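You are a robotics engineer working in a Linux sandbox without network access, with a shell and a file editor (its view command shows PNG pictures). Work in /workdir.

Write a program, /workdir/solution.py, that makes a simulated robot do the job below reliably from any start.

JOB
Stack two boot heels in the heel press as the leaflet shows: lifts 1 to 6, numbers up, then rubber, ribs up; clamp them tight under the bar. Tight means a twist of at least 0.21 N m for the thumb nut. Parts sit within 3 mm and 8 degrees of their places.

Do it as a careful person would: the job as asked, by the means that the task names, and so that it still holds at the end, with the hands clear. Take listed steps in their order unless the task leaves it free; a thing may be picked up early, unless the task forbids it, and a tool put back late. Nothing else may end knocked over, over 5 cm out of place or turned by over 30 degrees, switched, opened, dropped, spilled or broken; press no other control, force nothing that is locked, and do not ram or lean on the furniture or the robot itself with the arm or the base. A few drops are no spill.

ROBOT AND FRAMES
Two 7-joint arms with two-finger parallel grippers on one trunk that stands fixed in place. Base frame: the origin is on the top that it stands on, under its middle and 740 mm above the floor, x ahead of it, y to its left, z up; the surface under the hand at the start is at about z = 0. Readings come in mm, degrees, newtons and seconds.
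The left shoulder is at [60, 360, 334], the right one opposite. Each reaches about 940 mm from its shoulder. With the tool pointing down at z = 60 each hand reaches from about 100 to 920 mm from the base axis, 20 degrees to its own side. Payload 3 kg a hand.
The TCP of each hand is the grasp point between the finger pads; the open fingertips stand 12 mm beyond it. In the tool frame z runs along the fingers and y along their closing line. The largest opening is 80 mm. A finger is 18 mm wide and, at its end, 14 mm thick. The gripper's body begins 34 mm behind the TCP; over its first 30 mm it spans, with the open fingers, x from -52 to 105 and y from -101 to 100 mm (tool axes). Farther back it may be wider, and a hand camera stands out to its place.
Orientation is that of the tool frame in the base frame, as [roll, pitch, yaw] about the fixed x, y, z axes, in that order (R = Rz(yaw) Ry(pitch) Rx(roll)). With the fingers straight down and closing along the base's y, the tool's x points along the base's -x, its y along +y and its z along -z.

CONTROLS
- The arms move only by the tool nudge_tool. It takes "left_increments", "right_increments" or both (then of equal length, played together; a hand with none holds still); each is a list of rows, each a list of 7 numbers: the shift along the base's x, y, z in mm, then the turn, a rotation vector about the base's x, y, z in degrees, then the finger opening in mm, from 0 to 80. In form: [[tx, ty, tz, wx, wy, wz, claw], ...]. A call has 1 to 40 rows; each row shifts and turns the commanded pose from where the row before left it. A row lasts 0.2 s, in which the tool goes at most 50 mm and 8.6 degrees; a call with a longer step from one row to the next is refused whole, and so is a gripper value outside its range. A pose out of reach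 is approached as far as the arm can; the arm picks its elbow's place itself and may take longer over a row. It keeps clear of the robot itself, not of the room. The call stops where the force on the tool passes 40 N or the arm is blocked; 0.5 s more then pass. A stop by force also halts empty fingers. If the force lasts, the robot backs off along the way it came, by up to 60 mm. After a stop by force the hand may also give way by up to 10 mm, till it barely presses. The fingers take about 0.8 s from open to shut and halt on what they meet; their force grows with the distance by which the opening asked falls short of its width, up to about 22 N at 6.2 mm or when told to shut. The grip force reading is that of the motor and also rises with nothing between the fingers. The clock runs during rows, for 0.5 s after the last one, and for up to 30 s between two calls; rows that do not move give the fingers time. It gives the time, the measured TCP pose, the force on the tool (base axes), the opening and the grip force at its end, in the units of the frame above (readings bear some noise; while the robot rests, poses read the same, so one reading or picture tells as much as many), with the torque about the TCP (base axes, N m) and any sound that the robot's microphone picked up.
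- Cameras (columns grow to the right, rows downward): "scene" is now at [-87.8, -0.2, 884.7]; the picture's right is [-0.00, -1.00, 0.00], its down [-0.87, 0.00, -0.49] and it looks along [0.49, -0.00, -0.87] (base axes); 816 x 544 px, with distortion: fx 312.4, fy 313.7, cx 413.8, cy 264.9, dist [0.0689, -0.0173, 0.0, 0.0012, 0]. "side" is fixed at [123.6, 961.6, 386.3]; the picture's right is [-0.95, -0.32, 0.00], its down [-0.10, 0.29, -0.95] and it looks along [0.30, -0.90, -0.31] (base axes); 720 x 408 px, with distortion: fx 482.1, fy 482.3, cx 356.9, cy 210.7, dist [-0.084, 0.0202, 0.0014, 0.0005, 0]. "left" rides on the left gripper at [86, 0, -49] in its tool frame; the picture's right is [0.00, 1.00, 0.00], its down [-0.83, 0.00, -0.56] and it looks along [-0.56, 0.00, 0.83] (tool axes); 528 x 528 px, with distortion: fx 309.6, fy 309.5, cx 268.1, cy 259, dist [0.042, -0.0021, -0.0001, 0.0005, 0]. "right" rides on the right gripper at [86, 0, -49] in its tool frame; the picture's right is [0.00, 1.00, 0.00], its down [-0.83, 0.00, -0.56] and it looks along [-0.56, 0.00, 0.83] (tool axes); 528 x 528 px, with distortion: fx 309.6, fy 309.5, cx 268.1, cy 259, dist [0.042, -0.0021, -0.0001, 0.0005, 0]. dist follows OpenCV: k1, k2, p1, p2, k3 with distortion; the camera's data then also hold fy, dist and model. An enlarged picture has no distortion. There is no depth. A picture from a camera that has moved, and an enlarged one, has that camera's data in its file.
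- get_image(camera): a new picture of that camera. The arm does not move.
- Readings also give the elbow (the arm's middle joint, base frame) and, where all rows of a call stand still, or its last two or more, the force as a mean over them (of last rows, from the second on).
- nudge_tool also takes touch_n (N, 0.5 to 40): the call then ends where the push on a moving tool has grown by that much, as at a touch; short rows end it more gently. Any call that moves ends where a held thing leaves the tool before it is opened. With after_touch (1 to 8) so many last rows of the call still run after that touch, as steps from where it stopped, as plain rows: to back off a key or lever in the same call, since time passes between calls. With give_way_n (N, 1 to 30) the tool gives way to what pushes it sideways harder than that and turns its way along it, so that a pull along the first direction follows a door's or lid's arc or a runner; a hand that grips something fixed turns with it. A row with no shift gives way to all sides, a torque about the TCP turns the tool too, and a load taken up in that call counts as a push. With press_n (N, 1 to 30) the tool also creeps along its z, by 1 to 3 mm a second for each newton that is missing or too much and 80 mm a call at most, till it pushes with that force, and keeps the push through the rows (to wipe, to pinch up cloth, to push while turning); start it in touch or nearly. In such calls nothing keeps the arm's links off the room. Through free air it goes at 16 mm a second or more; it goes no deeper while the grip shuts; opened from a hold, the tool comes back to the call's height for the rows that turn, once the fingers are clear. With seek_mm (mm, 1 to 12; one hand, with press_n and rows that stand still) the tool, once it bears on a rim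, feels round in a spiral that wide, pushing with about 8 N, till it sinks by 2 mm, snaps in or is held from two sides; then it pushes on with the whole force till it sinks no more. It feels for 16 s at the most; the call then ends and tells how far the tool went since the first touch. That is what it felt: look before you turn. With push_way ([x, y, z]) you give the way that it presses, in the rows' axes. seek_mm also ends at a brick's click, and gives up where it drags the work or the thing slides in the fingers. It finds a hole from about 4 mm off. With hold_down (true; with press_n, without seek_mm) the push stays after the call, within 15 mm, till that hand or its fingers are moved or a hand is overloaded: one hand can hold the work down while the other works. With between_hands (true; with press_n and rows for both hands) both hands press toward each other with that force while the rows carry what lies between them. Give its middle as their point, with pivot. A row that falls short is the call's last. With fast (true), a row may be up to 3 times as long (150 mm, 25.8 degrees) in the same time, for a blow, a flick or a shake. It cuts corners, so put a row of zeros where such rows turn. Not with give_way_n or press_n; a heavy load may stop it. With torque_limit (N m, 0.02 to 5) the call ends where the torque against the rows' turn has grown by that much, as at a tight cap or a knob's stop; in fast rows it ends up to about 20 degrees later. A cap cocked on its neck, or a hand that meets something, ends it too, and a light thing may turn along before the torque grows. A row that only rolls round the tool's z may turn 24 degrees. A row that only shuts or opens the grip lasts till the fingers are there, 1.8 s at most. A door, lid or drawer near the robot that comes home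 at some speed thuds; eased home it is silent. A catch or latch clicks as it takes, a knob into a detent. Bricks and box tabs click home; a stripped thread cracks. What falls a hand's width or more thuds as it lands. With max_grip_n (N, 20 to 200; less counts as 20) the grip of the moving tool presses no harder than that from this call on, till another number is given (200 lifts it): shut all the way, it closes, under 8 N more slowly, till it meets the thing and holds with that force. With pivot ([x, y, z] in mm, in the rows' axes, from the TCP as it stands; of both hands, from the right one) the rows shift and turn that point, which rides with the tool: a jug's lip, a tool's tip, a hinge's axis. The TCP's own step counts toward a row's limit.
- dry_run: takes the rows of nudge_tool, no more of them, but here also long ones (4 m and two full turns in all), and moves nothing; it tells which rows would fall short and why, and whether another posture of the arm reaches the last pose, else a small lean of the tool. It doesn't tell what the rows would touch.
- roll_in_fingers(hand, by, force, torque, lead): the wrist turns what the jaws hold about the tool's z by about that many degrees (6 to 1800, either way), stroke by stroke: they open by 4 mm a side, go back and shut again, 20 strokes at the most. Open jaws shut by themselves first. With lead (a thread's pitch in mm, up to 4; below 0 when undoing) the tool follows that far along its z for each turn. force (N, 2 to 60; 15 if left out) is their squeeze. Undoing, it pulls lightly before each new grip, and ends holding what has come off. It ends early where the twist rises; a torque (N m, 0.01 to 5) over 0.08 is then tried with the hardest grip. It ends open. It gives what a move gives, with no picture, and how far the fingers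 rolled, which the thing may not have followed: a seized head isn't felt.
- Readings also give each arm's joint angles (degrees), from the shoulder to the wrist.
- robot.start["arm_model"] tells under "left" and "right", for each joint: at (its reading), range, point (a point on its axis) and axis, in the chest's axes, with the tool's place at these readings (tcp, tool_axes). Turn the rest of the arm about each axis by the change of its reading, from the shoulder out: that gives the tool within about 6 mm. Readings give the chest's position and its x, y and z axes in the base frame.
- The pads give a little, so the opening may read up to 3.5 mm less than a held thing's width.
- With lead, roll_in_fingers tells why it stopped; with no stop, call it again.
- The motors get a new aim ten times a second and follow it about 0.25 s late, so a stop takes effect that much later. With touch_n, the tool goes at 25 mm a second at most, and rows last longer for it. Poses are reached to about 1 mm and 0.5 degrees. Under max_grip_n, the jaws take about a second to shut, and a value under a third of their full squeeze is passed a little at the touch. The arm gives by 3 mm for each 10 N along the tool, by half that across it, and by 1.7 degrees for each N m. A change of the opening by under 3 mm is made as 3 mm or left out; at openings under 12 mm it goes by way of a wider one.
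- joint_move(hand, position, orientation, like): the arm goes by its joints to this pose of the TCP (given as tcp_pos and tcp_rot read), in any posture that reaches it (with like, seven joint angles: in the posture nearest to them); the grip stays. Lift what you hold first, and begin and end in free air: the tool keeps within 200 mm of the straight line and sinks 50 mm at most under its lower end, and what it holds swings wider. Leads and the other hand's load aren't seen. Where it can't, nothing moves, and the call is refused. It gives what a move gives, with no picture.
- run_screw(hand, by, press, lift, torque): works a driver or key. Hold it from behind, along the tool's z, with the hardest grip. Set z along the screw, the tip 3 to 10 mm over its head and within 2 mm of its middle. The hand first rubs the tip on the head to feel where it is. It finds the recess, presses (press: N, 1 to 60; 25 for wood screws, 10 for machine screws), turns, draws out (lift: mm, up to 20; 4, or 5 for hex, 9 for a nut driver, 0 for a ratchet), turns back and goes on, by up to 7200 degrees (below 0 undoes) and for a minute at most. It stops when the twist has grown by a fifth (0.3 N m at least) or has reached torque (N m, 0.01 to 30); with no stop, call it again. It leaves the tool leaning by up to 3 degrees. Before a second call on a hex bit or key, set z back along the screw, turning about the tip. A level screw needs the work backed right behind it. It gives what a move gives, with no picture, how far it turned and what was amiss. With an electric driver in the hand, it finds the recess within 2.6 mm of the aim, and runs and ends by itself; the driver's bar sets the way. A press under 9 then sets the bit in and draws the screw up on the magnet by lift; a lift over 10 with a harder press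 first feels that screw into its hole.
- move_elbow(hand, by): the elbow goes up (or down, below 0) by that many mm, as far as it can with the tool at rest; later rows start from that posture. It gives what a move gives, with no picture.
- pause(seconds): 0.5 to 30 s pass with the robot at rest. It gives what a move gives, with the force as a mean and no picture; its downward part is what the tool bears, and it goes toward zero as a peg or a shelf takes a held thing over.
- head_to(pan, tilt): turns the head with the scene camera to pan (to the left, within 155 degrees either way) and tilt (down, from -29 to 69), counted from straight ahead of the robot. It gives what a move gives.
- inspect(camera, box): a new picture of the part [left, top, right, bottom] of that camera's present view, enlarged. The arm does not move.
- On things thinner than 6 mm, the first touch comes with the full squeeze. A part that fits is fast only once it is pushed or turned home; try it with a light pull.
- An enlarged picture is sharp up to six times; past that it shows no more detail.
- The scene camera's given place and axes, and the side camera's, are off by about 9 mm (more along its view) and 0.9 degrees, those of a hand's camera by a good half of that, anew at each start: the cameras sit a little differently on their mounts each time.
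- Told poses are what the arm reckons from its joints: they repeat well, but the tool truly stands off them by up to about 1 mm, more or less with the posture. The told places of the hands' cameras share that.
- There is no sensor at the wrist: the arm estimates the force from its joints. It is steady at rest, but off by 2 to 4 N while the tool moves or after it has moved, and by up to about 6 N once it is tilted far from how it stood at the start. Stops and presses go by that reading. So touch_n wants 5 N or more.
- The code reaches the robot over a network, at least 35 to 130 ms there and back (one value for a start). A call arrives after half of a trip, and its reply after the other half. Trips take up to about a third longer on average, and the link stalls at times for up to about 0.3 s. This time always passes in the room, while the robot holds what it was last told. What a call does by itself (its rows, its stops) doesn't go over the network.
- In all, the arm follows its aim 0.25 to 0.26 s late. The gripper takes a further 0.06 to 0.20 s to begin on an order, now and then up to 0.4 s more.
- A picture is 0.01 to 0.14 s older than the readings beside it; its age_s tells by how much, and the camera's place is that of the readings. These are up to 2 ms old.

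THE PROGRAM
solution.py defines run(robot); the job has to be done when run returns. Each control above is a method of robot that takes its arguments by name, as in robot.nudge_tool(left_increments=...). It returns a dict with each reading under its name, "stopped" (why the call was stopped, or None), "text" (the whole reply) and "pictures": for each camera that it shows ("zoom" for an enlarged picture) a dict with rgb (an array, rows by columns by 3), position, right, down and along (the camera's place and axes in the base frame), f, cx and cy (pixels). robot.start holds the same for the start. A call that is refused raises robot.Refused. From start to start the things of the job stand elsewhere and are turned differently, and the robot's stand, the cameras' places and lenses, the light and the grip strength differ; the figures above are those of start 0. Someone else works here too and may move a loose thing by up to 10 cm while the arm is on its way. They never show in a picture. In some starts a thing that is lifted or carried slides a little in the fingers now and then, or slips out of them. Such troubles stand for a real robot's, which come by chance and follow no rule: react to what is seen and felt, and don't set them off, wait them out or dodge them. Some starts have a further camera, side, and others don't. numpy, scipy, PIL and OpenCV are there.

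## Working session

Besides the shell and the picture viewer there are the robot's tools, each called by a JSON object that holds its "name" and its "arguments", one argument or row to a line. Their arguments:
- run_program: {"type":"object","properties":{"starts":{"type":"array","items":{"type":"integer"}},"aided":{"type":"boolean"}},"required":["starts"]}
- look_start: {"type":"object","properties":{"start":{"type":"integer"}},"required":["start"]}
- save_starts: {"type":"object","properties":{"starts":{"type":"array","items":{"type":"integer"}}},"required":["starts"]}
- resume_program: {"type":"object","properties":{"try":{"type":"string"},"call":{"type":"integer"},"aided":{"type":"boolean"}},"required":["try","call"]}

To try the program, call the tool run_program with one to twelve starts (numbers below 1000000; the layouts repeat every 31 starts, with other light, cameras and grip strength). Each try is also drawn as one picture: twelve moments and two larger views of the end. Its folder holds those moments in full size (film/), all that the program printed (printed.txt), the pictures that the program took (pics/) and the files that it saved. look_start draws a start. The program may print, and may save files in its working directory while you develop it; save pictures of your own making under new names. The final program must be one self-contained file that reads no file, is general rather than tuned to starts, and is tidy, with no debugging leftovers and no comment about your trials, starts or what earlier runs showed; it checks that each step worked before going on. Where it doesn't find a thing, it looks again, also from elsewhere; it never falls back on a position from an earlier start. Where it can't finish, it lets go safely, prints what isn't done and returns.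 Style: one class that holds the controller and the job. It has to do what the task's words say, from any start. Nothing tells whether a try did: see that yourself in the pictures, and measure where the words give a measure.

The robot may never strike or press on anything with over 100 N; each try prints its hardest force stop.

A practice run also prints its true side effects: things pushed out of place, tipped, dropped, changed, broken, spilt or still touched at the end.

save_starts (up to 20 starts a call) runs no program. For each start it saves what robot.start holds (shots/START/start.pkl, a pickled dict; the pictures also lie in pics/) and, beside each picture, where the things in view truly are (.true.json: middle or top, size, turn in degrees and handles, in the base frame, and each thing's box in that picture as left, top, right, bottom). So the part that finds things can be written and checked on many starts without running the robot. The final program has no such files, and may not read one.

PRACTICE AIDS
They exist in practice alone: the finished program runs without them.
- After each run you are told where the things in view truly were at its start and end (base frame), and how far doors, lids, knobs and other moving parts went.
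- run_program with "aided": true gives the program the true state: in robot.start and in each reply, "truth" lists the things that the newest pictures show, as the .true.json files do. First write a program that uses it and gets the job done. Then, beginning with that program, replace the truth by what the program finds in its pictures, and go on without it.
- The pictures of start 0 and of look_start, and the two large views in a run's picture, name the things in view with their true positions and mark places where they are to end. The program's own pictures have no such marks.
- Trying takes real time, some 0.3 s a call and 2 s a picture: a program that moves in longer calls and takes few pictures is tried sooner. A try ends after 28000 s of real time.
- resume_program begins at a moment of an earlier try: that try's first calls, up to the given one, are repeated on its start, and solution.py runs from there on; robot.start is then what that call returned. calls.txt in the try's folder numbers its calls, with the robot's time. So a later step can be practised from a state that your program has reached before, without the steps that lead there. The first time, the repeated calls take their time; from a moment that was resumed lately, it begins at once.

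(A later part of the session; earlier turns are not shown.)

View /tmp/m0.png

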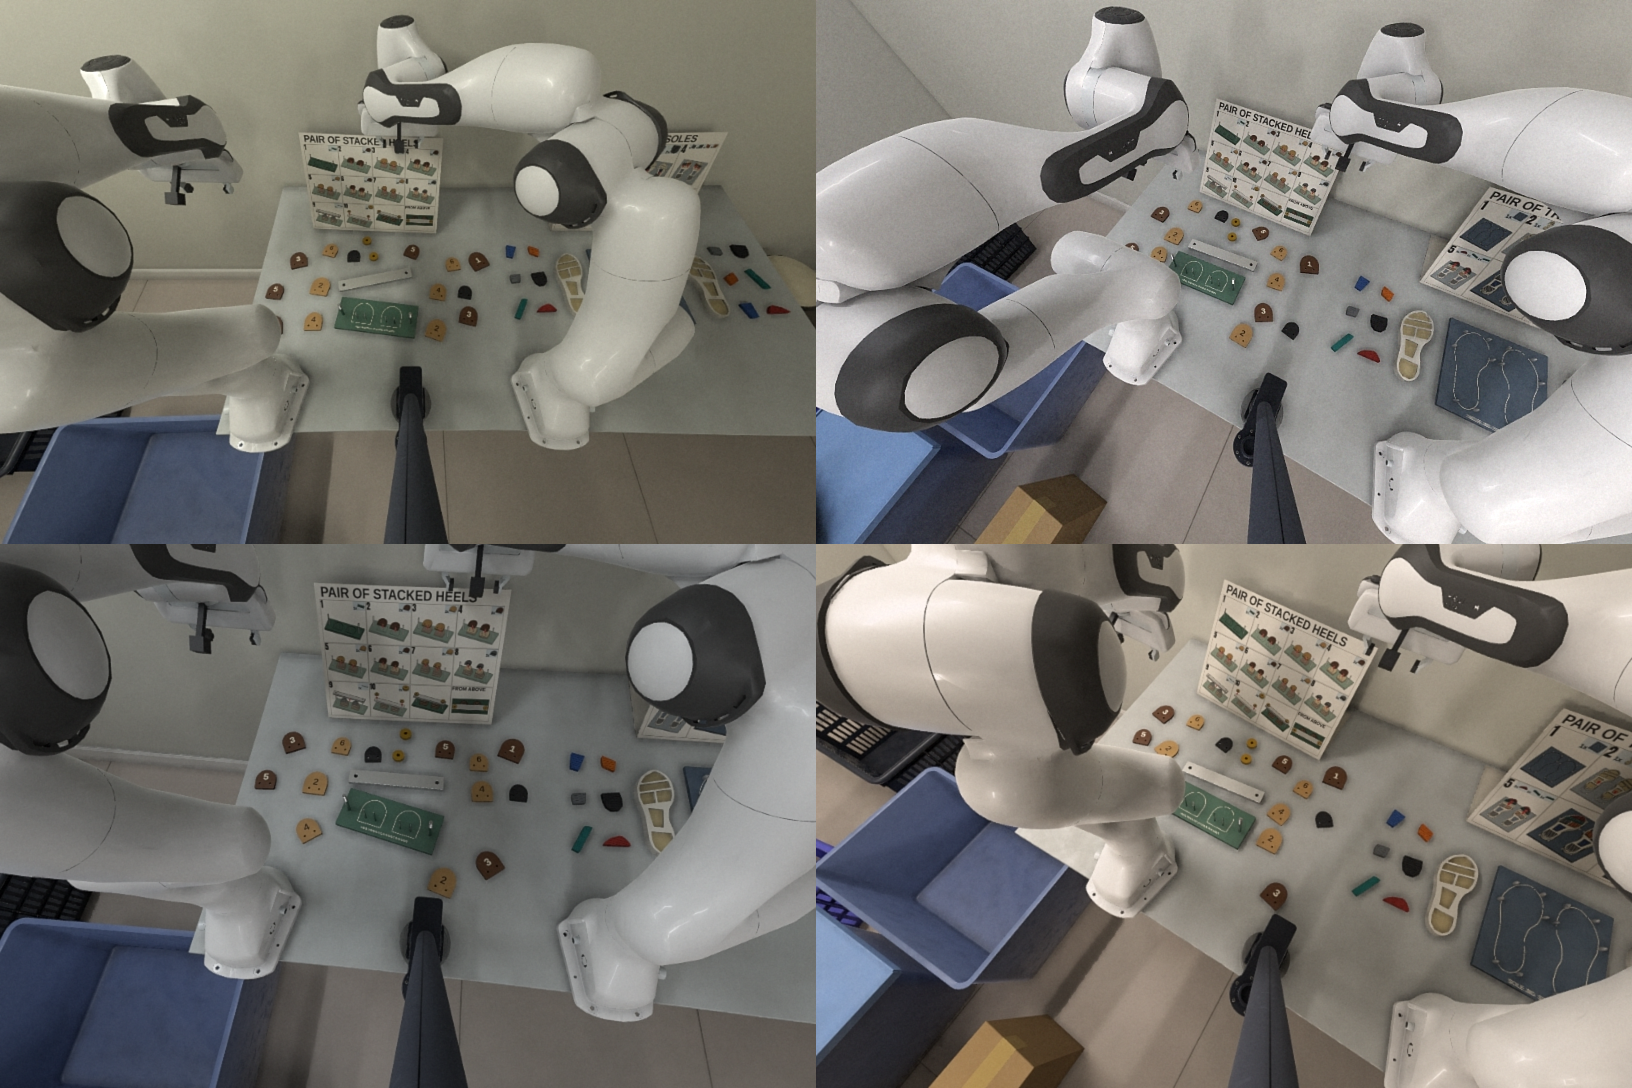

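View /tmp/m1.png

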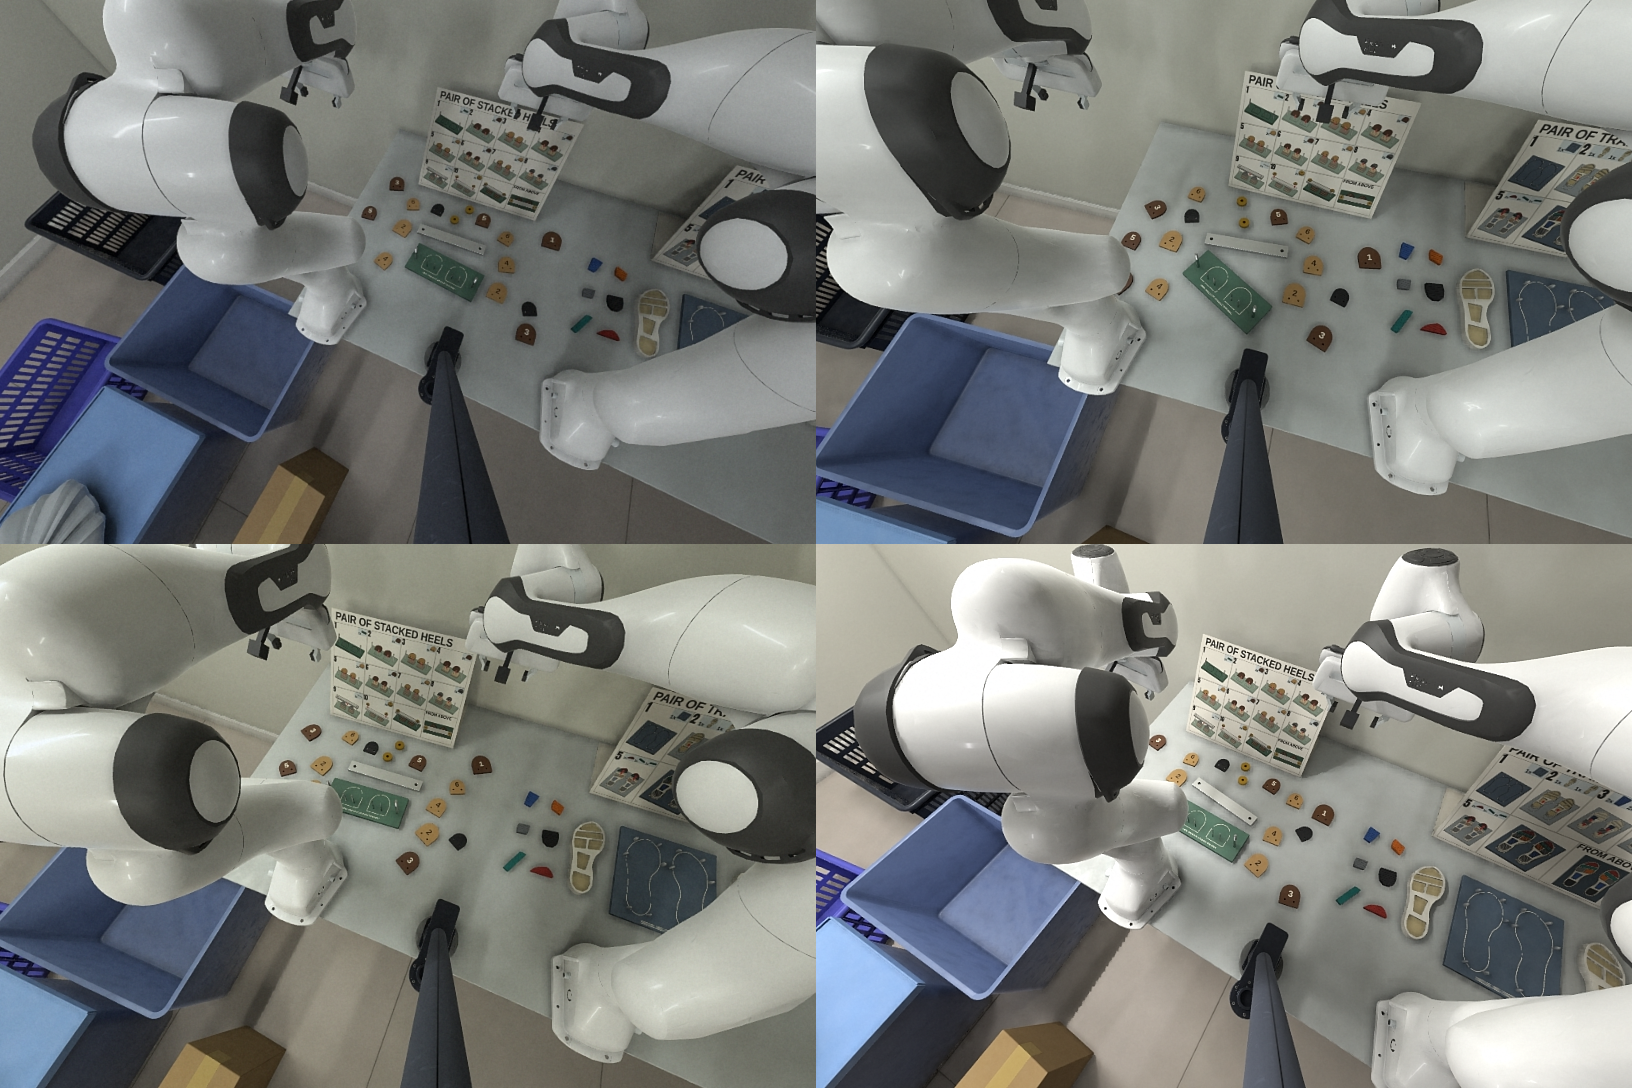

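{"name": "save_starts", "arguments": {
  "starts": [16,17,18,19,20,21,22,23,24,25,26,27,28,29,30]
}}

```text
shots/16: start.pkl, pics/000_scene.true.json, pics/000_right.true.json, pics/000_left.true.json, pics/000_side.true.json
shots/17: start.pkl, pics/000_scene.true.json, pics/000_right.true.json, pics/000_left.true.json, pics/000_side.true.json
shots/18: start.pkl, pics/000_scene.true.json, pics/000_right.true.json, pics/000_left.true.json, pics/000_side.true.json
shots/19: start.pkl, pics/000_scene.true.json, pics/000_right.true.json, pics/000_left.true.json, pics/000_side.true.json
shots/20: start.pkl, pics/000_scene.true.json, pics/000_right.true.json, pics/000_left.true.json, pics/000_side.true.json
shots/21: start.pkl, pics/000_scene.true.json, pics/000_right.true.json, pics/000_left.true.json, pics/000_side.true.json
shots/22: start.pkl, pics/000_scene.true.json, pics/000_right.true.json, pics/000_left.true.json, pics/000_side.true.json
shots/23: start.pkl, pics/000_scene.true.json, pics/000_right.true.json, pics/000_left.true.json, pics/000_side.true.json
shots/24: start.pkl, pics/000_scene.true.json, pics/000_right.true.json, pics/000_left.true.json, pics/000_side.true.json
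shots/25: start.pkl, pics/000_scene.true.json, pics/000_right.true.json, pics/000_left.true.json, pics/000_side.true.json
shots/26: start.pkl, pics/000_scene.true.json, pics/000_right.true.json, pics/000_left.true.json, pics/000_side.true.json
shots/27: start.pkl, pics/000_scene.true.json, pics/000_right.true.json, pics/000_left.true.json, pics/000_side.true.json
shots/28: start.pkl, pics/000_scene.true.json, pics/000_right.true.json, pics/000_left.true.json, pics/000_side.true.json
shots/29: start.pkl, pics/000_scene.true.json, pics/000_right.true.json, pics/000_left.true.json, pics/000_side.true.json
shots/30: start.pkl, pics/000_scene.true.json, pics/000_right.true.json, pics/000_left.true.json, pics/000_side.true.json
```

```bash
cd /workdir; cat > solution.py <<'EOF'
import numpy as np, pickle
def run(robot):
    print(dir(robot))
    r = robot.inspect(camera="scene", box=[290,120,450,240])
    print(r["text"])
    print({k:(v if k!='rgb' else v.shape) for k,v in r["pictures"]["zoom"].items()})
    r = robot.inspect(camera="scene", box=[320,225,440,345])
    r = robot.inspect(camera="side", box=[380,190,520,310])
    # left hand over the press
    p = np.array(robot.start["left_tcp_pos"])
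    tgt = np.array([260,150,160.])
    d = (tgt-p)/12
    r = robot.nudge_tool(left_increments=[[*d,0,0,0,80]]*12)
    print(r["text"]); print(r.keys()); print(r["pictures"].keys())
    r = robot.get_image(camera="left")
    print(r["text"])
    r = robot.inspect(camera="left", box=[0,0,264,264])
    print({k:(v if k!='rgb' else v.shape) for k,v in r["pictures"]["zoom"].items()})
    r = robot.inspect(camera="left", box=[100,100,188,188])
    print({k:(v if k!='rgb' else v.shape) for k,v in r["pictures"]["zoom"].items()})
    r = robot.inspect(camera="right", box=[100,0,400,250])
    print(r.get("truth"))
EOF
```

```text
(no output)
```

{"name": "run_program", "arguments": {
  "starts": [0],
  "aided": true
}}

```text
start 0: the program ran to its end; ended at 4 s after 8 calls; force stops 0; side effects: none; picture: runs/003_start0/film.png
truly, at the start (base frame, mm): heel press middle [232.0, 97.0, 44.0], turned -98.0 degrees; heel lift middle [211.0, 397.0, 4.0], turned -77.0 degrees; heel lift middle [426.0, -219.0, 4.0], turned -65.0 degrees; heel lift middle [197.0, -75.0, 4.0], turned -110.0 degrees; heel lift middle [335.0, 277.0, 4.0], turned -100.0 degrees; heel lift middle [238.0, -172.0, 4.0], turned -104.0 degrees; heel lift middle [428.0, 360.0, 4.0], turned -75.0 degrees; heel lift middle [315.0, -86.0, 4.0], turned -101.0 degrees; heel lift middle [223.0, 281.0, 4.0], turned -90.0 degrees; heel lift middle [461.0, -7.0, 4.0], turned -114.0 degrees; heel lift middle [318.0, 409.0, 4.0], turned -97.0 degrees; heel lift middle [465.0, 262.0, 4.0], turned -106.0 degrees; heel lift middle [413.0, -136.0, 4.0], turned -79.0 degrees; rubber top piece middle [444.0, 185.0, 3.0], turned -88.0 degrees; rubber top piece middle [314.0, -169.0, 3.0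], turned -101.0 degrees; clamp bar middle [356.0, 109.0, 6.0], turned -78.0 degrees
truly, at the end (base frame, mm): heel press middle [232.0, 97.0, 44.0], turned -98.0 degrees; heel lift middle [211.0, 397.0, 4.0], turned -77.0 degrees; heel lift middle [426.0, -219.0, 4.0], turned -65.0 degrees; heel lift middle [197.0, -75.0, 4.0], turned -110.0 degrees; heel lift middle [335.0, 277.0, 4.0], turned -100.0 degrees; heel lift middle [238.0, -172.0, 4.0], turned -104.0 degrees; heel lift middle [428.0, 360.0, 4.0], turned -75.0 degrees; heel lift middle [315.0, -86.0, 4.0], turned -101.0 degrees; heel lift middle [223.0, 281.0, 4.0], turned -90.0 degrees; heel lift middle [461.0, -7.0, 4.0], turned -114.0 degrees; heel lift middle [318.0, 409.0, 4.0], turned -97.0 degrees; heel lift middle [465.0, 262.0, 4.0], turned -106.0 degrees; heel lift middle [413.0, -136.0, 4.0], turned -79.0 degrees; rubber top piece middle [444.0, 185.0, 3.0], turned -88.0 degrees; rubber top piece middle [314.0, -169.0, 3.0], turned -101.0 degrees; clamp bar middle [356.0, 109.0, 6.0], turned -78.0 degrees
 0.5642,  0.0023, -0.8256]), 'f': 635.6, 'cx': 536.0, 'cy': 517.7, 'age_s': 0.041, 'rgb': (528, 528, 3)}
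{'position': array([173.5, 150.2, 207.9]), 'right': array([0.    , 1.    , 0.0018]), 'down': array([ 0.8258, -0.0011,  0.564 ]), 'along': array([ 0.564 ,  0.0015, -0.8258]), 'f': 1881.4, 'cx': 1008.2, 'cy': 953.5, 'age_s': 0.03, 'rgb': (528, 528, 3)}
[{'name': 'heel press', 'centre': [232.0, 97.0, 44.0], 'size': [232.0, 96.0, 89.0], 'yaw': -98.0, 'tilt': 0, 'foot_top_z': [0.0, 89.0]}, {'name': 'heel lift', 'centre': [211.0, 397.0, 4.0], 'size': [57.0, 62.0, 7.0], 'yaw': -77.0, 'tilt': 0, 'foot_top_z': [0.0, 7.0]}, {'name': 'heel lift', 'centre': [426.0, -219.0, 4.0], 'size': [57.0, 62.0, 7.0], 'yaw': -65.0, 'tilt': 0, 'foot_top_z': [0.0, 7.0]}, {'name': 'heel lift', 'centre': [197.0, -75.0, 4.0], 'size': [55.0, 59.0, 7.0], 'yaw': -110.0, 'tilt': 0, 'foot_top_z': [0.0, 7.0]}, {'name': 'heel lift', 'centre': [335.0, 277.0, 4.0], 'size': [55.0, 59.0, 7.0], 'yaw': -100.0, 'tilt': 0, 'foot_top_z': [0.0, 7.0]}, {'name': 'heel lift', 'centre': [238.0, -172.0, 4.0], 'size': [53.0, 56.0, 7.0], 'yaw': -104.0, 'tilt': 0, 'foot_top_z': [0.0, 7.0]}, {'name': 'heel lift', 'centre': [428.0, 360.0, 4.0], 'size': [53.0, 56.0, 7.0], 'yaw': -75.0, 'tilt': 0, 'foot_top_z': [0.0, 7.0]}, {'name': 'heel lift', 'centre': [315.0, -86.0, 4.0], 'size': [50.0, 53.0, 7.0], 'yaw': -101.0, 'tilt': 0, 'foot_top_z': [0.0, 7.0]}, {'name': 'heel lift', 'centre': [223.0, 281.0, 4.0], 'size': [50.0, 53.0, 7.0], 'yaw': -90.0, 'tilt': 0, 'foot_top_z': [0.0, 7.0]}, {'name': 'heel lift', 'centre': [461.0, -7.0, 4.0], 'size': [47.0, 50.0, 7.0], 'yaw': -114.0, 'tilt': 0, 'foot_top_z': [0.0, 7.0]}, {'name': 'heel lift', 'centre': [318.0, 409.0, 4.0], 'size': [47.0, 50.0, 7.0], 'yaw': -97.0, 'tilt': 0, 'foot_top_z': [0.0, 7.0]}, {'name': 'heel lift', 'centre': [465.0, 262.0, 4.0], 'size': [45.0, 47.0, 7.0], 'yaw':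 -106.0, 'tilt': 0, 'foot_top_z': [0.0, 7.0]}, {'name': 'heel lift', 'centre': [413.0, -136.0, 4.0], 'size': [45.0, 47.0, 7.0], 'yaw': -79.0, 'tilt': 0, 'foot_top_z': [0.0, 7.0]}, {'name': 'rubber top piece', 'centre': [444.0, 185.0, 3.0], 'size': [42.0, 44.0, 6.0], 'yaw': -88.0, 'tilt': 0, 'foot_top_z': [0.0, 6.0]}, {'name': 'rubber top piece', 'centre': [314.0, -169.0, 3.0], 'size': [42.0, 44.0, 6.0], 'yaw': -101.0, 'tilt': 0, 'foot_top_z': [0.0, 6.0]}, {'name': 'clamp bar', 'centre': [356.0, 109.0, 6.0], 'size': [228.0, 34.0, 12.0], 'yaw': -78.0, 'tilt': 0, 'foot_top_z': [0.0, 12.0]}]
```

```bash
cd /workdir; ls -R runs/003_start0; cut -c1-600 runs/003_start0/printed.txt; cat runs/003_start0/calls.txt; python3 -c "
import json,pickle
for s in range(16,31):
    d=pickle.load(open(f'shots/{s}/start.pkl','rb'))
    print(s,d['left_tcp_pos'],d['right_tcp_pos'],d['head pan, tilt'],list(d['pictures']), d['pictures']['scene']['f'])
    t=json.load(open(f'shots/{s}/pics/000_scene.true.json'))['things']
    print('    ',[(x['name'][:6],[int(v) for v in x['centre'][:2]],int(x['yaw'])) for x in t])
"
```

```text
runs/003_start0:
calls.txt
film
film.png
pics
printed.txt
solution.py

runs/003_start0/film:
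00_0s.png
01_0s.png
02_0s.png
03_0s.png
04_0s.png
05_0s.png
06_4s.png
07_4s.png
08_4s.png
09_4s.png
10_4s.png
11_4s.png

runs/003_start0/pics:
000_left.json
000_left.png
000_right.json
000_right.png
000_scene.json
000_scene.png
000_side.json
000_side.png
001_zoom.json
001_zoom.png
002_zoom.json
002_zoom.png
003_zoom.json
003_zoom.png
005_left.json
005_left.png
006_zoom.json
006_zoom.png
007_zoom.json
007_zoom.png
008_zoom.json
008_zoom.png
['Refused', '__class__', '__delattr__', '__dict__', '__dir__', '__doc__', '__eq__', '__firstlineno__', '__format__', '__ge__', '__getattr__', '__getattribute__', '__getstate__', '__gt__', '__hash__', '__init__', '__init_subclass__', '__le__', '__lt__', '__module__', '__ne__', '__new__', '__reduce__', '__reduce_ex__', '__repr__', '__setattr__', '__sizeof__', '__static_attributes__', '__str__', '__subclasshook__', '__weakref__', '_answer', '_n', 'start']
4.61 times; it has an f, cx and cy of its own
{'position': array([-8.780e+01, -2.000e-01,  8.847e+02]), 'right': array([-0.0026, -1.    ,  0.    ]), 'down': array([-0.8712,  0.0023, -0.4909]), 'along': array([ 0.4909, -0.0013, -0.8712]), 'f': 1438.8, 'cx': 607.4, 'cy': 654.9, 'age_s': 0.048, 'rgb': (542, 816, 3)}
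time: 3.4
left_tcp_pos: [259.4, 150.4, 159.5]
left_tcp_rot: [179.8, 0.1, -179.9]
left_contact_force: [1.1, 0.2, -0.5]
left_wrist_torque: [-0.23, 0.12, 0.12]
left_gripper_width: 80.1
left_grasp_force: 0.1
left_joint angles: [2.5, -39.8, 58.6, 171.9, 50.8, 44.4, 12.7]
left_elbow: [-112.1, 297.2, 604.2]
right_tcp_pos: [638.2, 27.8, 284.3]
right_tcp_rot: [-180.0, 0.0, -180.0]
right_contact_force: [0.1, -0.1, 0.2]
right_wrist_torque: [0.06, -0.03, -0.02]
right_gripper_width: 80.1
right_grasp_force: 0.0
right_joint angles: [29.5, 28.7, 5.5, 85.3, -2.9, 66.1, 35.5]
right_elbow: [251.0, -242.8, 572.0]
left joints allow a turn about the tool's z of: [230.0, -120.0]
chest position: [-0.0, -0.1, 334.1]
chest axes: [[1.0, 0.0, 0.0], [0.0, 1.0, 0.0], [0.0, 0.0, 1.0]]
head pan, tilt: [-0.2, 60.6]
dict_keys(['stopped', 'text', 'time', 'left_tcp_pos', 'left_tcp_rot', 'left_contact_force', 'left_wrist_torque', 'left_gripper_width', 'left_grasp_force', 'left_joint angles', 'left_elbow', 'right_tcp_pos', 'right_tcp_rot', 'right_contact_force', 'right_wrist_torque', 'right_gripper_width', 'right_grasp_force', 'right_joint angles', 'right_elbow', "left joints allow a turn about the tool's z of", 'chest position', 'chest axes', 'head pan, tilt', 'truth', 'pictures'])
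dict_keys([])
taken
{'position': array([173.4, 150.2, 208.2]), 'right': array([-1.0e-04,  1.0e+00,  2.6e-03]), 'down': array([ 0.8256, -0.0014,  0.5642]), 'along': array([ 0.5642,  0.0023, -0.8256]), 'f': 635.6, 'cx': 536.0, 'cy': 517.7, 'age_s': 0.041, 'rgb': (528, 528, 3)}
{'position': array([173.5, 150.2, 207.9]), 'right': array([0.    , 1.    , 0.0018]), 'down': array([ 0.8258, -0.0011,  0.564 ]), 'along': array([ 0.564 ,  0.0015, -0.8258]), 'f': 1881.4, 'cx': 1008.2, 'cy': 953.5, 'age_s': 0.03, 'rgb': (528, 528, 3)}
[{'name': 'heel press', 'centre': [232.0, 97.0, 44.0], 'size': [232.0, 96.0, 89.0], 'yaw': -98.0, 'tilt': 0, 'foot_top_z': [0.0, 89.0]}, {'name': 'heel lift', 'centre': [211.0, 397.0, 4.0], 'size': [57.0, 62.0, 7.0], 'yaw': -77.0, 'tilt': 0, 'foot_top_z': [0.0, 7.0]}, {'name': 'heel lift', 'centre': [426.0, -219.0, 4.0], 'size': [57.0, 62.0, 7.0], 'yaw': -65.0, 'tilt': 0, 'foot_top_z': [0.0, 7.0]}, {'name': 'heel lift', 'centre': [197.0, -75.0, 4.0], 'size': [55.0, 59.0, 7.0], 'yaw': -110.0, 'tilt': 0, 'foot_top_z': [0.0, 7.0]}, {'name': 'heel lift', 'centre': [335.0, 277.0, 4.0], 'size': [55.
1 0.1 s inspect
2 0.2 s inspect
3 0.3 s inspect
4 3.4 s nudge_tool
5 3.4 s get_image
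6 3.5 s inspect
7 3.6 s inspect
8 3.7 s inspect
16 [430.6, 515.1, 342.3] [574.8, 0.5, 275.4] [-1.9, 66.2] ['scene', 'right', 'left', 'side'] 321.6
     [('heel p', [257, 98], -83), ('heel l', [213, 363], -64), ('heel l', [350, -252], -68), ('heel l', [161, -94], -79), ('heel l', [353, 281], -92), ('heel l', [222, -174], -102), ('heel l', [434, 347], -90), ('heel l', [284, -77], -93), ('heel l', [133, 224], -110), ('heel l', [464, 12], -89), ('heel l', [327, 354], -99), ('heel l', [462, 254], -122), ('heel l', [445, -58], -105), ('rubber', [463, 176], -93), ('rubber', [373, -90], -87), ('clamp ', [371, 102], -86)]
17 [464.8, 484.3, 322.6] [550.2, 103.0, 337.8] [26.9, 61.5] ['scene', 'right', 'left', 'side'] 332.0
     [('heel p', [221, 312], -103), ('heel l', [140, 550], -99), ('heel l', [468, 31], -82), ('heel l', [224, 104], -93), ('heel l', [338, 482], -90), ('heel l', [257, -11], -73), ('heel l', [433, 558], -101), ('heel l', [349, 120], -98), ('heel l', [244, 514], -60), ('heel l', [485, 228], -108), ('heel l', [332, 602], -114), ('heel l', [448, 456], -105), ('heel l', [461, 120], -82), ('rubber', [499, 356], -86), ('rubber', [340, -2], -117), ('clamp ', [341, 279], -83)]
18 [514.4, 431.6, 274.1] [654.6, -77.8, 277.4] [17.9, 64.9] ['scene', 'right', 'left', 'side'] 397.1
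     [('heel p', [223, 91], -93), ('heel l', [245, 374], -76), ('heel l', [463, -208], -69), ('heel l', [247, -90], -81), ('heel l', [334, 285], -98), ('heel l', [229, -199], -89), ('heel l', [461, 365], -88), ('heel l', [334, -47], -98), ('heel l', [212, 264], -72), ('heel l', [423, 9], -111), ('heel l', [376, 367], -109), ('heel l', [486, 284], -55), ('heel l', [438, -88], -95), ('rubber', [474, 184], -67), ('rubber', [381, -201], -73), ('clamp ', [344, 115], -94)]
19 [384.0, 551.5, 291.2] [607.0, 14.9, 359.9] [25.5, 63.0] ['scene', 'right', 'left', 'side'] 321.9
     [('heel p', [235, 293], -104), ('heel l', [242, 606], -61), ('heel l', [418, -26], -101), ('heel l', [219, 122], -95), ('heel l', [347, 478], -86), ('heel l', [156, 45], -87), ('heel l', [434, 593], -95), ('heel l', [346, 106], -91), ('heel l', [182, 496], -112), ('heel l', [479, 237], -124), ('heel l', [261, 502], -94), ('heel l', [468, 477], -95), ('heel l', [415, 82], -91), ('rubber', [439, 377], -85), ('rubber', [295, 7], -58), ('clamp ', [360, 316], -82)]
20 [408.0, 558.9, 373.2] [575.0, 32.4, 280.7] [27.8, 62.1] ['scene', 'right', 'left', 'side'] 383.8
     [('heel p', [245, 299], -97), ('heel l', [135, 531], -105), ('heel l', [466, 21], -54), ('heel l', [177, 120], -80), ('heel l', [328, 496], -87), ('heel l', [192, 40], -99), ('heel l', [507, 503], -89), ('heel l', [357, 100], -89), ('heel l', [249, 472], -93), ('heel l', [449, 235], -100), ('heel l', [256, 587], -52), ('heel l', [414, 494], -85), ('heel l', [440, 131], -78), ('rubber', [440, 389], -111), ('rubber', [341, 9], -75), ('clamp ', [355, 308], -95)]
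21 [466.5, 483.0, 358.3] [625.4, 13.0, 269.1] [34.4, 61.5] ['scene', 'right', 'left', 'side'] 403.8
     [('heel p', [255, 289], -89), ('heel l', [159, 515], -130), ('heel l', [453, -16], -101), ('heel l', [156, 173], -85), ('heel l', [356, 476], -98), ('heel l', [246, 43], -125), ('heel l', [432, 598], -68), ('heel l', [333, 107], -72), ('heel l', [261, 477], -101), ('heel l', [444, 235], -78), ('heel l', [337, 569], -89), ('heel l', [453, 465], -90), ('heel l', [448, 161], -113), ('rubber', [481, 392], -72), ('rubber', [331, 9], -73), ('clamp ', [375, 282], -89)]
22 [360.9, 557.5, 362.4] [570.1, 79.3, 321.4] [38.6, 56.5] ['scene', 'right', 'left', 'side'] 319.3
     [('heel p', [247, 200], -91), ('heel l', [485, -67], -81), ('heel l', [177, 18], -92), ('heel l', [331, 398], -102), ('heel l', [197, -86], -88), ('heel l', [465, 493], -128), ('heel l', [331, 18], -106), ('heel l', [239, 388], -91), ('heel l', [431, 99], -82), ('heel l', [285, 508], -108), ('heel l', [467, 361], -68), ('heel l', [422, 9], -97), ('rubber', [433, 286], -82), ('rubber', [317, -92], -125), ('clamp ', [361, 190], -88), ('thumb ', [421, 200], -69)]
23 [510.5, 436.5, 281.2] [528.6, -37.1, 313.5] [3.8, 64.0] ['scene', 'right', 'left', 'side'] 332.1
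     [('heel p', [227, 115], -93), ('heel l', [229, 368], -110), ('heel l', [408, -237], -85), ('heel l', [196, -66], -59), ('heel l', [337, 291], -121), ('heel l', [127, -174], -66), ('heel l', [483, 384], -111), ('heel l', [326, -71], -76), ('heel l', [235, 279], -91), ('heel l', [478, 5], -113), ('heel l', [338, 418], -81), ('heel l', [442, 266], -59), ('heel l', [403, -155], -108), ('rubber', [476, 192], -101), ('rubber', [228, -205], -87), ('clamp ', [371, 91], -95)]
24 [394.7, 553.6, 326.6] [549.3, 109.3, 303.9] [36.3, 61.9] ['scene', 'right', 'left', 'side'] 422.0
     [('heel p', [219, 299], -87), ('heel l', [131, 489], -89), ('heel l', [429, 0], -109), ('heel l', [220, 118], -99), ('heel l', [337, 488], -109), ('heel l', [236, -15], -95), ('heel l', [496, 557], -123), ('heel l', [348, 131], -105), ('heel l', [234, 493], -84), ('heel l', [477, 225], -93), ('heel l', [363, 609], -77), ('heel l', [466, 461], -119), ('heel l', [476, 103], -95), ('rubber', [463, 372], -73), ('rubber', [307, 11], -91), ('clamp ', [375, 315], -86)]
25 [463.9, 486.3, 300.1] [551.4, 16.9, 343.3] [18.6, 66.6] ['scene', 'right', 'left', 'side'] 376.1
     [('heel p', [243, 117], -92), ('heel l', [228, 409], -76), ('heel l', [419, -221], -63), ('heel l', [177, -81], -128), ('heel l', [353, 274], -94), ('heel l', [153, -199], -101), ('heel l', [450, 396], -61), ('heel l', [356, -80], -94), ('heel l', [135, 152], -87), ('heel l', [445, 20], -111), ('heel l', [274, 302], -73), ('heel l', [462, 307], -65), ('heel l', [490, -79], -105), ('rubber', [456, 186], -86), ('rubber', [287, -91], -100), ('clamp ', [360, 104], -86)]
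26 [404.0, 473.4, 373.8] [484.7, 13.7, 321.7] [12.0, 66.6] ['scene', 'right', 'left', 'side'] 406.1
     [('heel p', [240, 107], -80), ('heel l', [209, 376], -116), ('heel l', [529, -99], -78), ('heel l', [157, -79], -76), ('heel l', [345, 286], -93), ('heel l', [118, -174], -114), ('heel l', [485, 396], -83), ('heel l', [252, -124], -114), ('heel l', [206, 286], -81), ('heel l', [490, 32], -94), ('heel l', [388, 366], -89), ('heel l', [458, 288], -116), ('heel l', [365, -79], -107), ('rubber', [449, 178], -92), ('rubber', [433, -184], -129), ('clamp ', [360, 104], -89)]
27 [405.7, 479.5, 374.4] [485.8, 1.6, 355.3] [37.9, 63.1] ['scene', 'right', 'left', 'side'] 347.4
     [('heel p', [233, 309], -78), ('heel l', [243, 592], -112), ('heel l', [331, -40], -89), ('heel l', [260, 106], -107), ('heel l', [352, 462], -95), ('heel l', [147, 52], -100), ('heel l', [479, 601], -89), ('heel l', [355, 132], -81), ('heel l', [201, 505], -114), ('heel l', [473, 199], -88), ('heel l', [347, 595], -62), ('heel l', [465, 475], -106), ('heel l', [440, 122], -122), ('rubber', [479, 380], -74), ('rubber', [370, 39], -125), ('clamp ', [365, 299], -98)]
28 [496.7, 452.3, 329.7] [620.5, -1.4, 337.0] [20.6, 65.6] ['scene', 'right', 'left', 'side'] 311.4
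     [('heel p', [254, 88], -76), ('heel l', [229, 364], -112), ('heel l', [442, -166], -71), ('heel l', [235, -92], -85), ('heel l', [354, 290], -98), ('heel l', [178, -171], -95), ('heel l', [446, 420], -103), ('heel l', [327, -102], -92), ('heel l', [196, 268], -98), ('heel l', [495, 51], -95), ('heel l', [328, 402], -61), ('heel l', [488, 283], -113), ('heel l', [463, -69], -126), ('rubber', [453, 179], -93), ('rubber', [328, -215], -69), ('clamp ', [370, 108], -94)]
29 [357.4, 417.0, 303.9] [577.9, -9.5, 361.1] [7.8, 62.1] ['scene', 'right', 'left', 'side'] 413.3
     [('heel p', [233, 86], -83), ('heel l', [213, 365], -90), ('heel l', [423, -180], -76), ('heel l', [242, -92], -75), ('heel l', [346, 274], -92), ('heel l', [132, -98], -75), ('heel l', [520, 324], -87), ('heel l', [339, -83], -90), ('heel l', [229, 294], -83), ('heel l', [438, 44], -96), ('heel l', [447, 368], -83), ('heel l', [328, 356], -115), ('heel l', [424, -39], -112), ('rubber', [422, 263], -80), ('rubber', [237, -204], -114), ('clamp ', [342, 112], -83)]
30 [367.5, 457.7, 313.9] [544.5, 44.7, 292.6] [52.3, 62.4] ['scene', 'right', 'left', 'side'] 354.9
     [('heel p', [238, 411], -100), ('heel l', [151, 692], -121), ('heel l', [431, 137], -95), ('heel l', [252, 220], -90), ('heel l', [330, 598], -101), ('heel l', [124, 215], -88), ('heel l', [424, 701], -117), ('heel l', [330, 208], -94), ('heel l', [159, 588], -67), ('heel l', [416, 321], -107), ('heel l', [333, 719], -97), ('heel l', [441, 603], -90), ('heel l', [416, 227], -75), ('rubber', [474, 517], -119), ('rubber', [312, 79], -86), ('clamp ', [342, 398], -92)]
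```

View /workdir/runs/003_start0/pics/001_zoom.png

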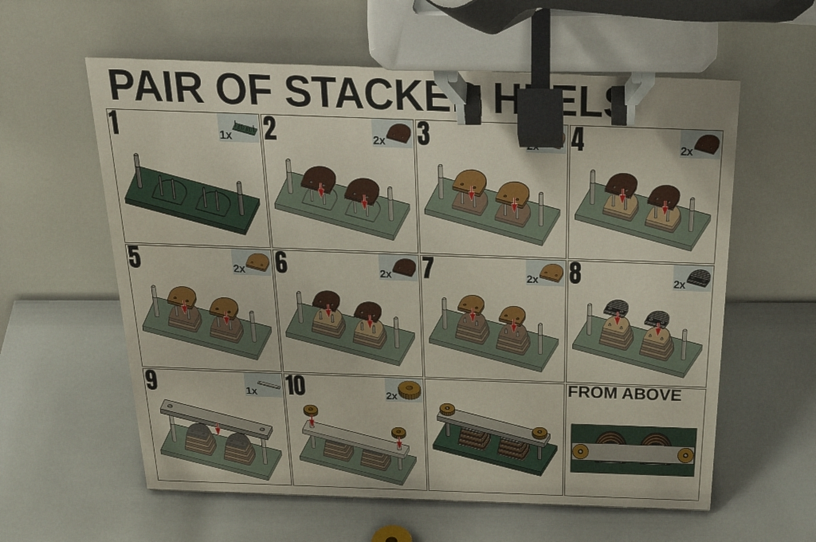

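View /workdir/runs/003_start0/pics/002_zoom.png

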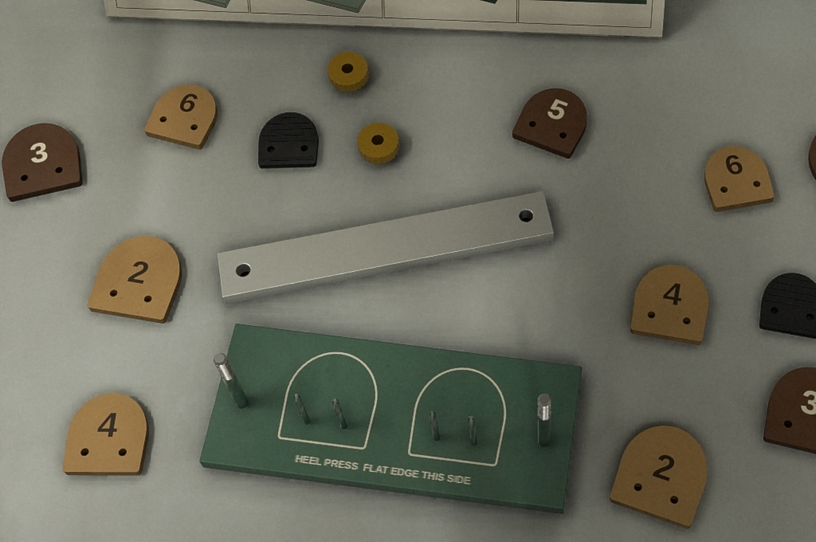

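View /workdir/runs/003_start0/pics/003_zoom.png

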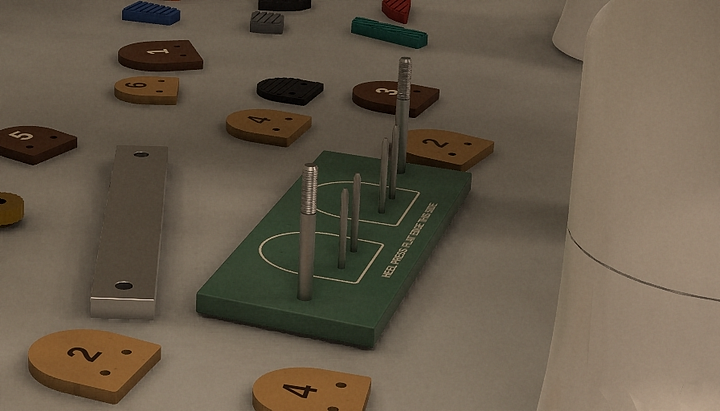

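View /workdir/runs/003_start0/pics/005_left.png

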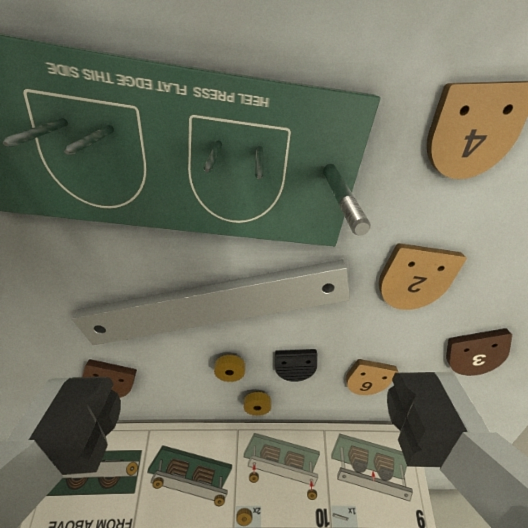

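View /workdir/runs/003_start0/pics/006_zoom.png

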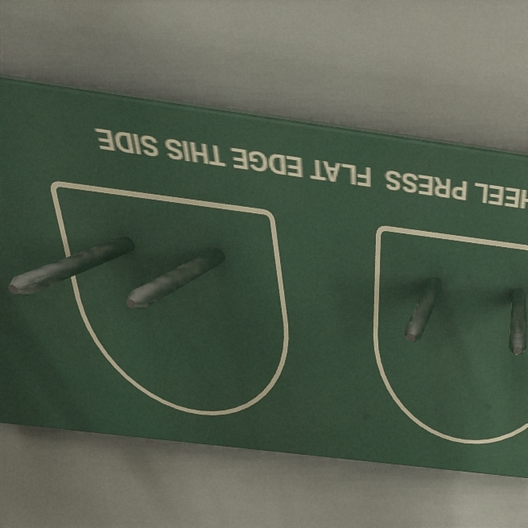

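View /workdir/runs/003_start0/film.png

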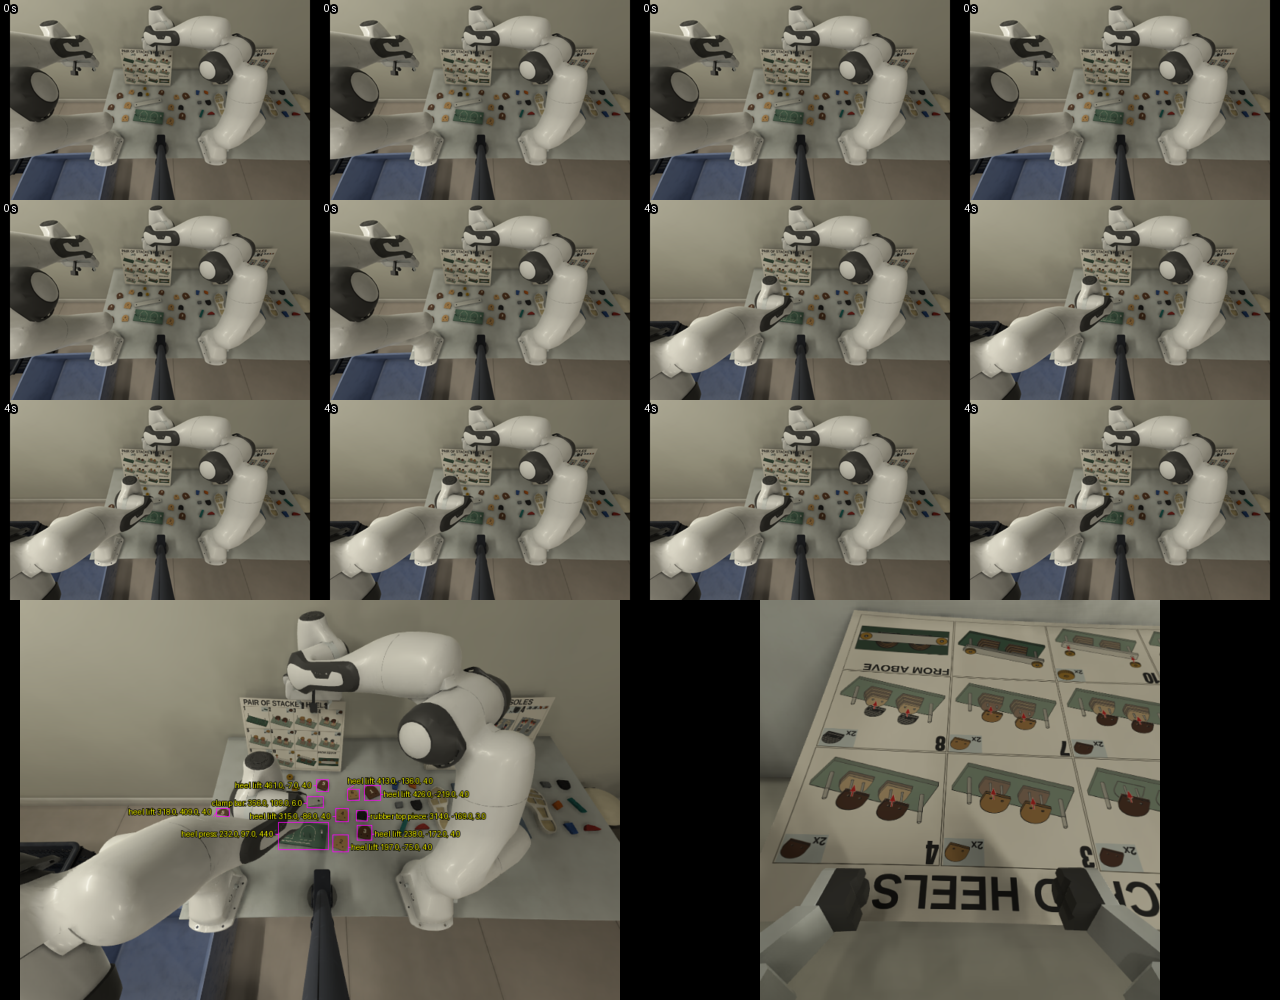

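```bash
mkdir -p /workdir/dev; cd /workdir; cat > dev/base.py <<'EOF'
import numpy as np, pickle, time
from scipy.spatial.transform import Rotation as Rot
R0 = np.diag([-1.,1,-1])
def tool(yaw=0, lean=0):
    return Rot.from_euler('z',yaw,degrees=True).as_matrix() @ Rot.from_euler('y',lean,degrees=True).as_matrix() @ R0
class Dev:
    def __init__(s, robot):
        s.r=robot; s.last=robot.start; s.log=[]
        s.claw={h:min(80,round(robot.start[h+'_gripper_width'])) for h in('left','right')}
    def pose(s,h):
        return np.array(s.last[h+'_tcp_pos']), Rot.from_euler('xyz',s.last[h+'_tcp_rot'],degrees=True).as_matrix()
    def rows(s,h,p,R,step=35,turn=7,claw=None):
        p0,Rc=s.pose(h)
        d=np.array(p,float)-p0; w=Rot.from_matrix(R@Rc.T).as_rotvec(degrees=True)
        n=int(max(1,np.ceil(np.linalg.norm(d)/step),np.ceil(np.linalg.norm(w)/turn)))
        n=min(n,38)
        if claw is not None: s.claw[h]=claw
        return [[*(d/n),*(w/n),s.claw[h]] for _ in range(n)]
    def move(s,h,p,R,step=35,turn=7,claw=None,still=1,**kw):
        rows=s.rows(h,p,R,step,turn,claw)+[[0,0,0,0,0,0,s.claw[h]]]*still
        s.last=s.r.nudge_tool(**{h+'_increments':[[float(v) for v in r] for r in rows]},**kw)
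        q,Rq=s.pose(h)
        print(h,'err',np.round(q-p,1),np.round(Rot.from_matrix(Rq@R.T).as_rotvec(degrees=True),2),'F',s.last[h+'_contact_force'],'w',s.last[h+'_gripper_width'],s.last[h+'_joint angles'],s.last['stopped'])
        return s.last
    def shot(s,cam,tag,at=None,zoom=1):
        if at is None:
            r=s.r.get_image(camera=cam); pic=r['pictures'][cam]
        else:
            if cam in('left','right'):
                p,R=s.pose(cam); c=p+R@[86,0,-49]
                A=R@np.array([[0,1,0],[-.8258,0,-.564],[-.564,0,.8258]]).T
                k=s.K(cam)
            else:
                k=s.K(cam); c=k['position']; A=np.array([k['right'],k['down'],k['along']]).T
            v=A.T@(np.array(at)-c); u=np.array([k['f']*v[0]/v[2]+k['cx'],k['f']*v[1]/v[2]+k['cy']])
            H,W=k['rgb'].shape[:2]; hw=np.array([W,H])/2/zoom
            u=np.clip(u,hw,np.array([W,H])-hw)
            r=s.r.inspect(camera=cam,box=[int(round(x)) for x in(*(u-hw),*(u+hw))]); pic=r['pictures']['zoom']
        s.log.append(dict(tag=tag,cam=cam,pic=pic,state={k:v for k,v in s.last.items() if k not in('pictures','text')},reply={k:v for k,v in r.items() if k!='pictures'}))
        return pic
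    def K(s,cam):
        if not hasattr(s,'_K'): s._K=dict(s.r.start.get('pictures',{}))
        if cam not in s._K: s._K[cam]=s.r.get_image(camera=cam)['pictures'][cam]
        return s._K[cam]
    def save(s): pickle.dump(s.log,open('log.pkl','wb'))
EOF
cat dev/base.py > solution.py; cat >> solution.py <<'EOF'
def run(robot):
    d=Dev(robot); h='right'
    C=np.array([232,97,12.])
    def view(tag,at,yaw,lean,dist,zooms):
        R=tool(yaw,lean); al=R@[-.564,0,.8258]
        p=np.array(at)-al*dist-R@[86,0,-49]
        d.move(h,p,R,still=3)
        for z in zooms:
            if isinstance(z,tuple): d.shot(h,tag,z[0],z[1])
            else: d.shot(h,tag,at,z)
    d.move(h,[400,0,280],tool())
    ex=np.array([np.cos(np.radians(-98)),np.sin(np.radians(-98)),0])
    hs=[(C+s*42*ex+[0,0,15],3.2) for s in(-1,1)]+[(C+s*100*ex+[0,0,40],3.2) for s in(-1,1)]
    view('press',C,-8,34,260,[1.6]+hs)
    view('press',C,-8,0,260,[1.6]+hs)
    view('press',C,-8,-15,300,[1.8]+hs)
    view('press',C,50,0,260,[1.6]+hs)
    view('press',C,110,0,260,[1.6]+hs)
    view('press',C,50,20,260,[1.6])
    view('press',C,-60,0,260,[1.6]+hs)
    view('press',C,-100,10,260,[1.6]+hs)
    view('bar',[356,109,12],0,10,260,[1.6,([335,207,12],6),([377,11,12],6)])
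    view('nut',[465,135,10],0,0,200,[3,6])
    view('nut',[465,135,10],30,-15,230,[3,6])
    for n,x,y in[(5,461,-7),(6,413,-136),(1,426,-219),(7,314,-169),(4,315,-86),(3,238,-172),(2,197,-75)]:
        view('lift%d'%n,[x,y,7],0,0 if n==5 else 15,200,[3.5])
        view('lift%d'%n,[x,y,7],60,0,200,[3.5])
    d.save()
    r=robot.dry_run(left_increments=[[-248,-93,-200,0,0,0,80],[0,0,-80,0,0,0,80]])
    print(r)
    r=robot.dry_run(left_increments=[[-318,20,-200,0,0,-28,80],[0,0,-80,0,0,0,80]])
    print(r)
    r=robot.dry_run(left_increments=[[-100,-280,-100,0,0,0,80],[-288,0,-100,0,0,0,80],[0,0,-80,0,0,0,80]])
    print(r)
EOF
```

```text
(no output)
```

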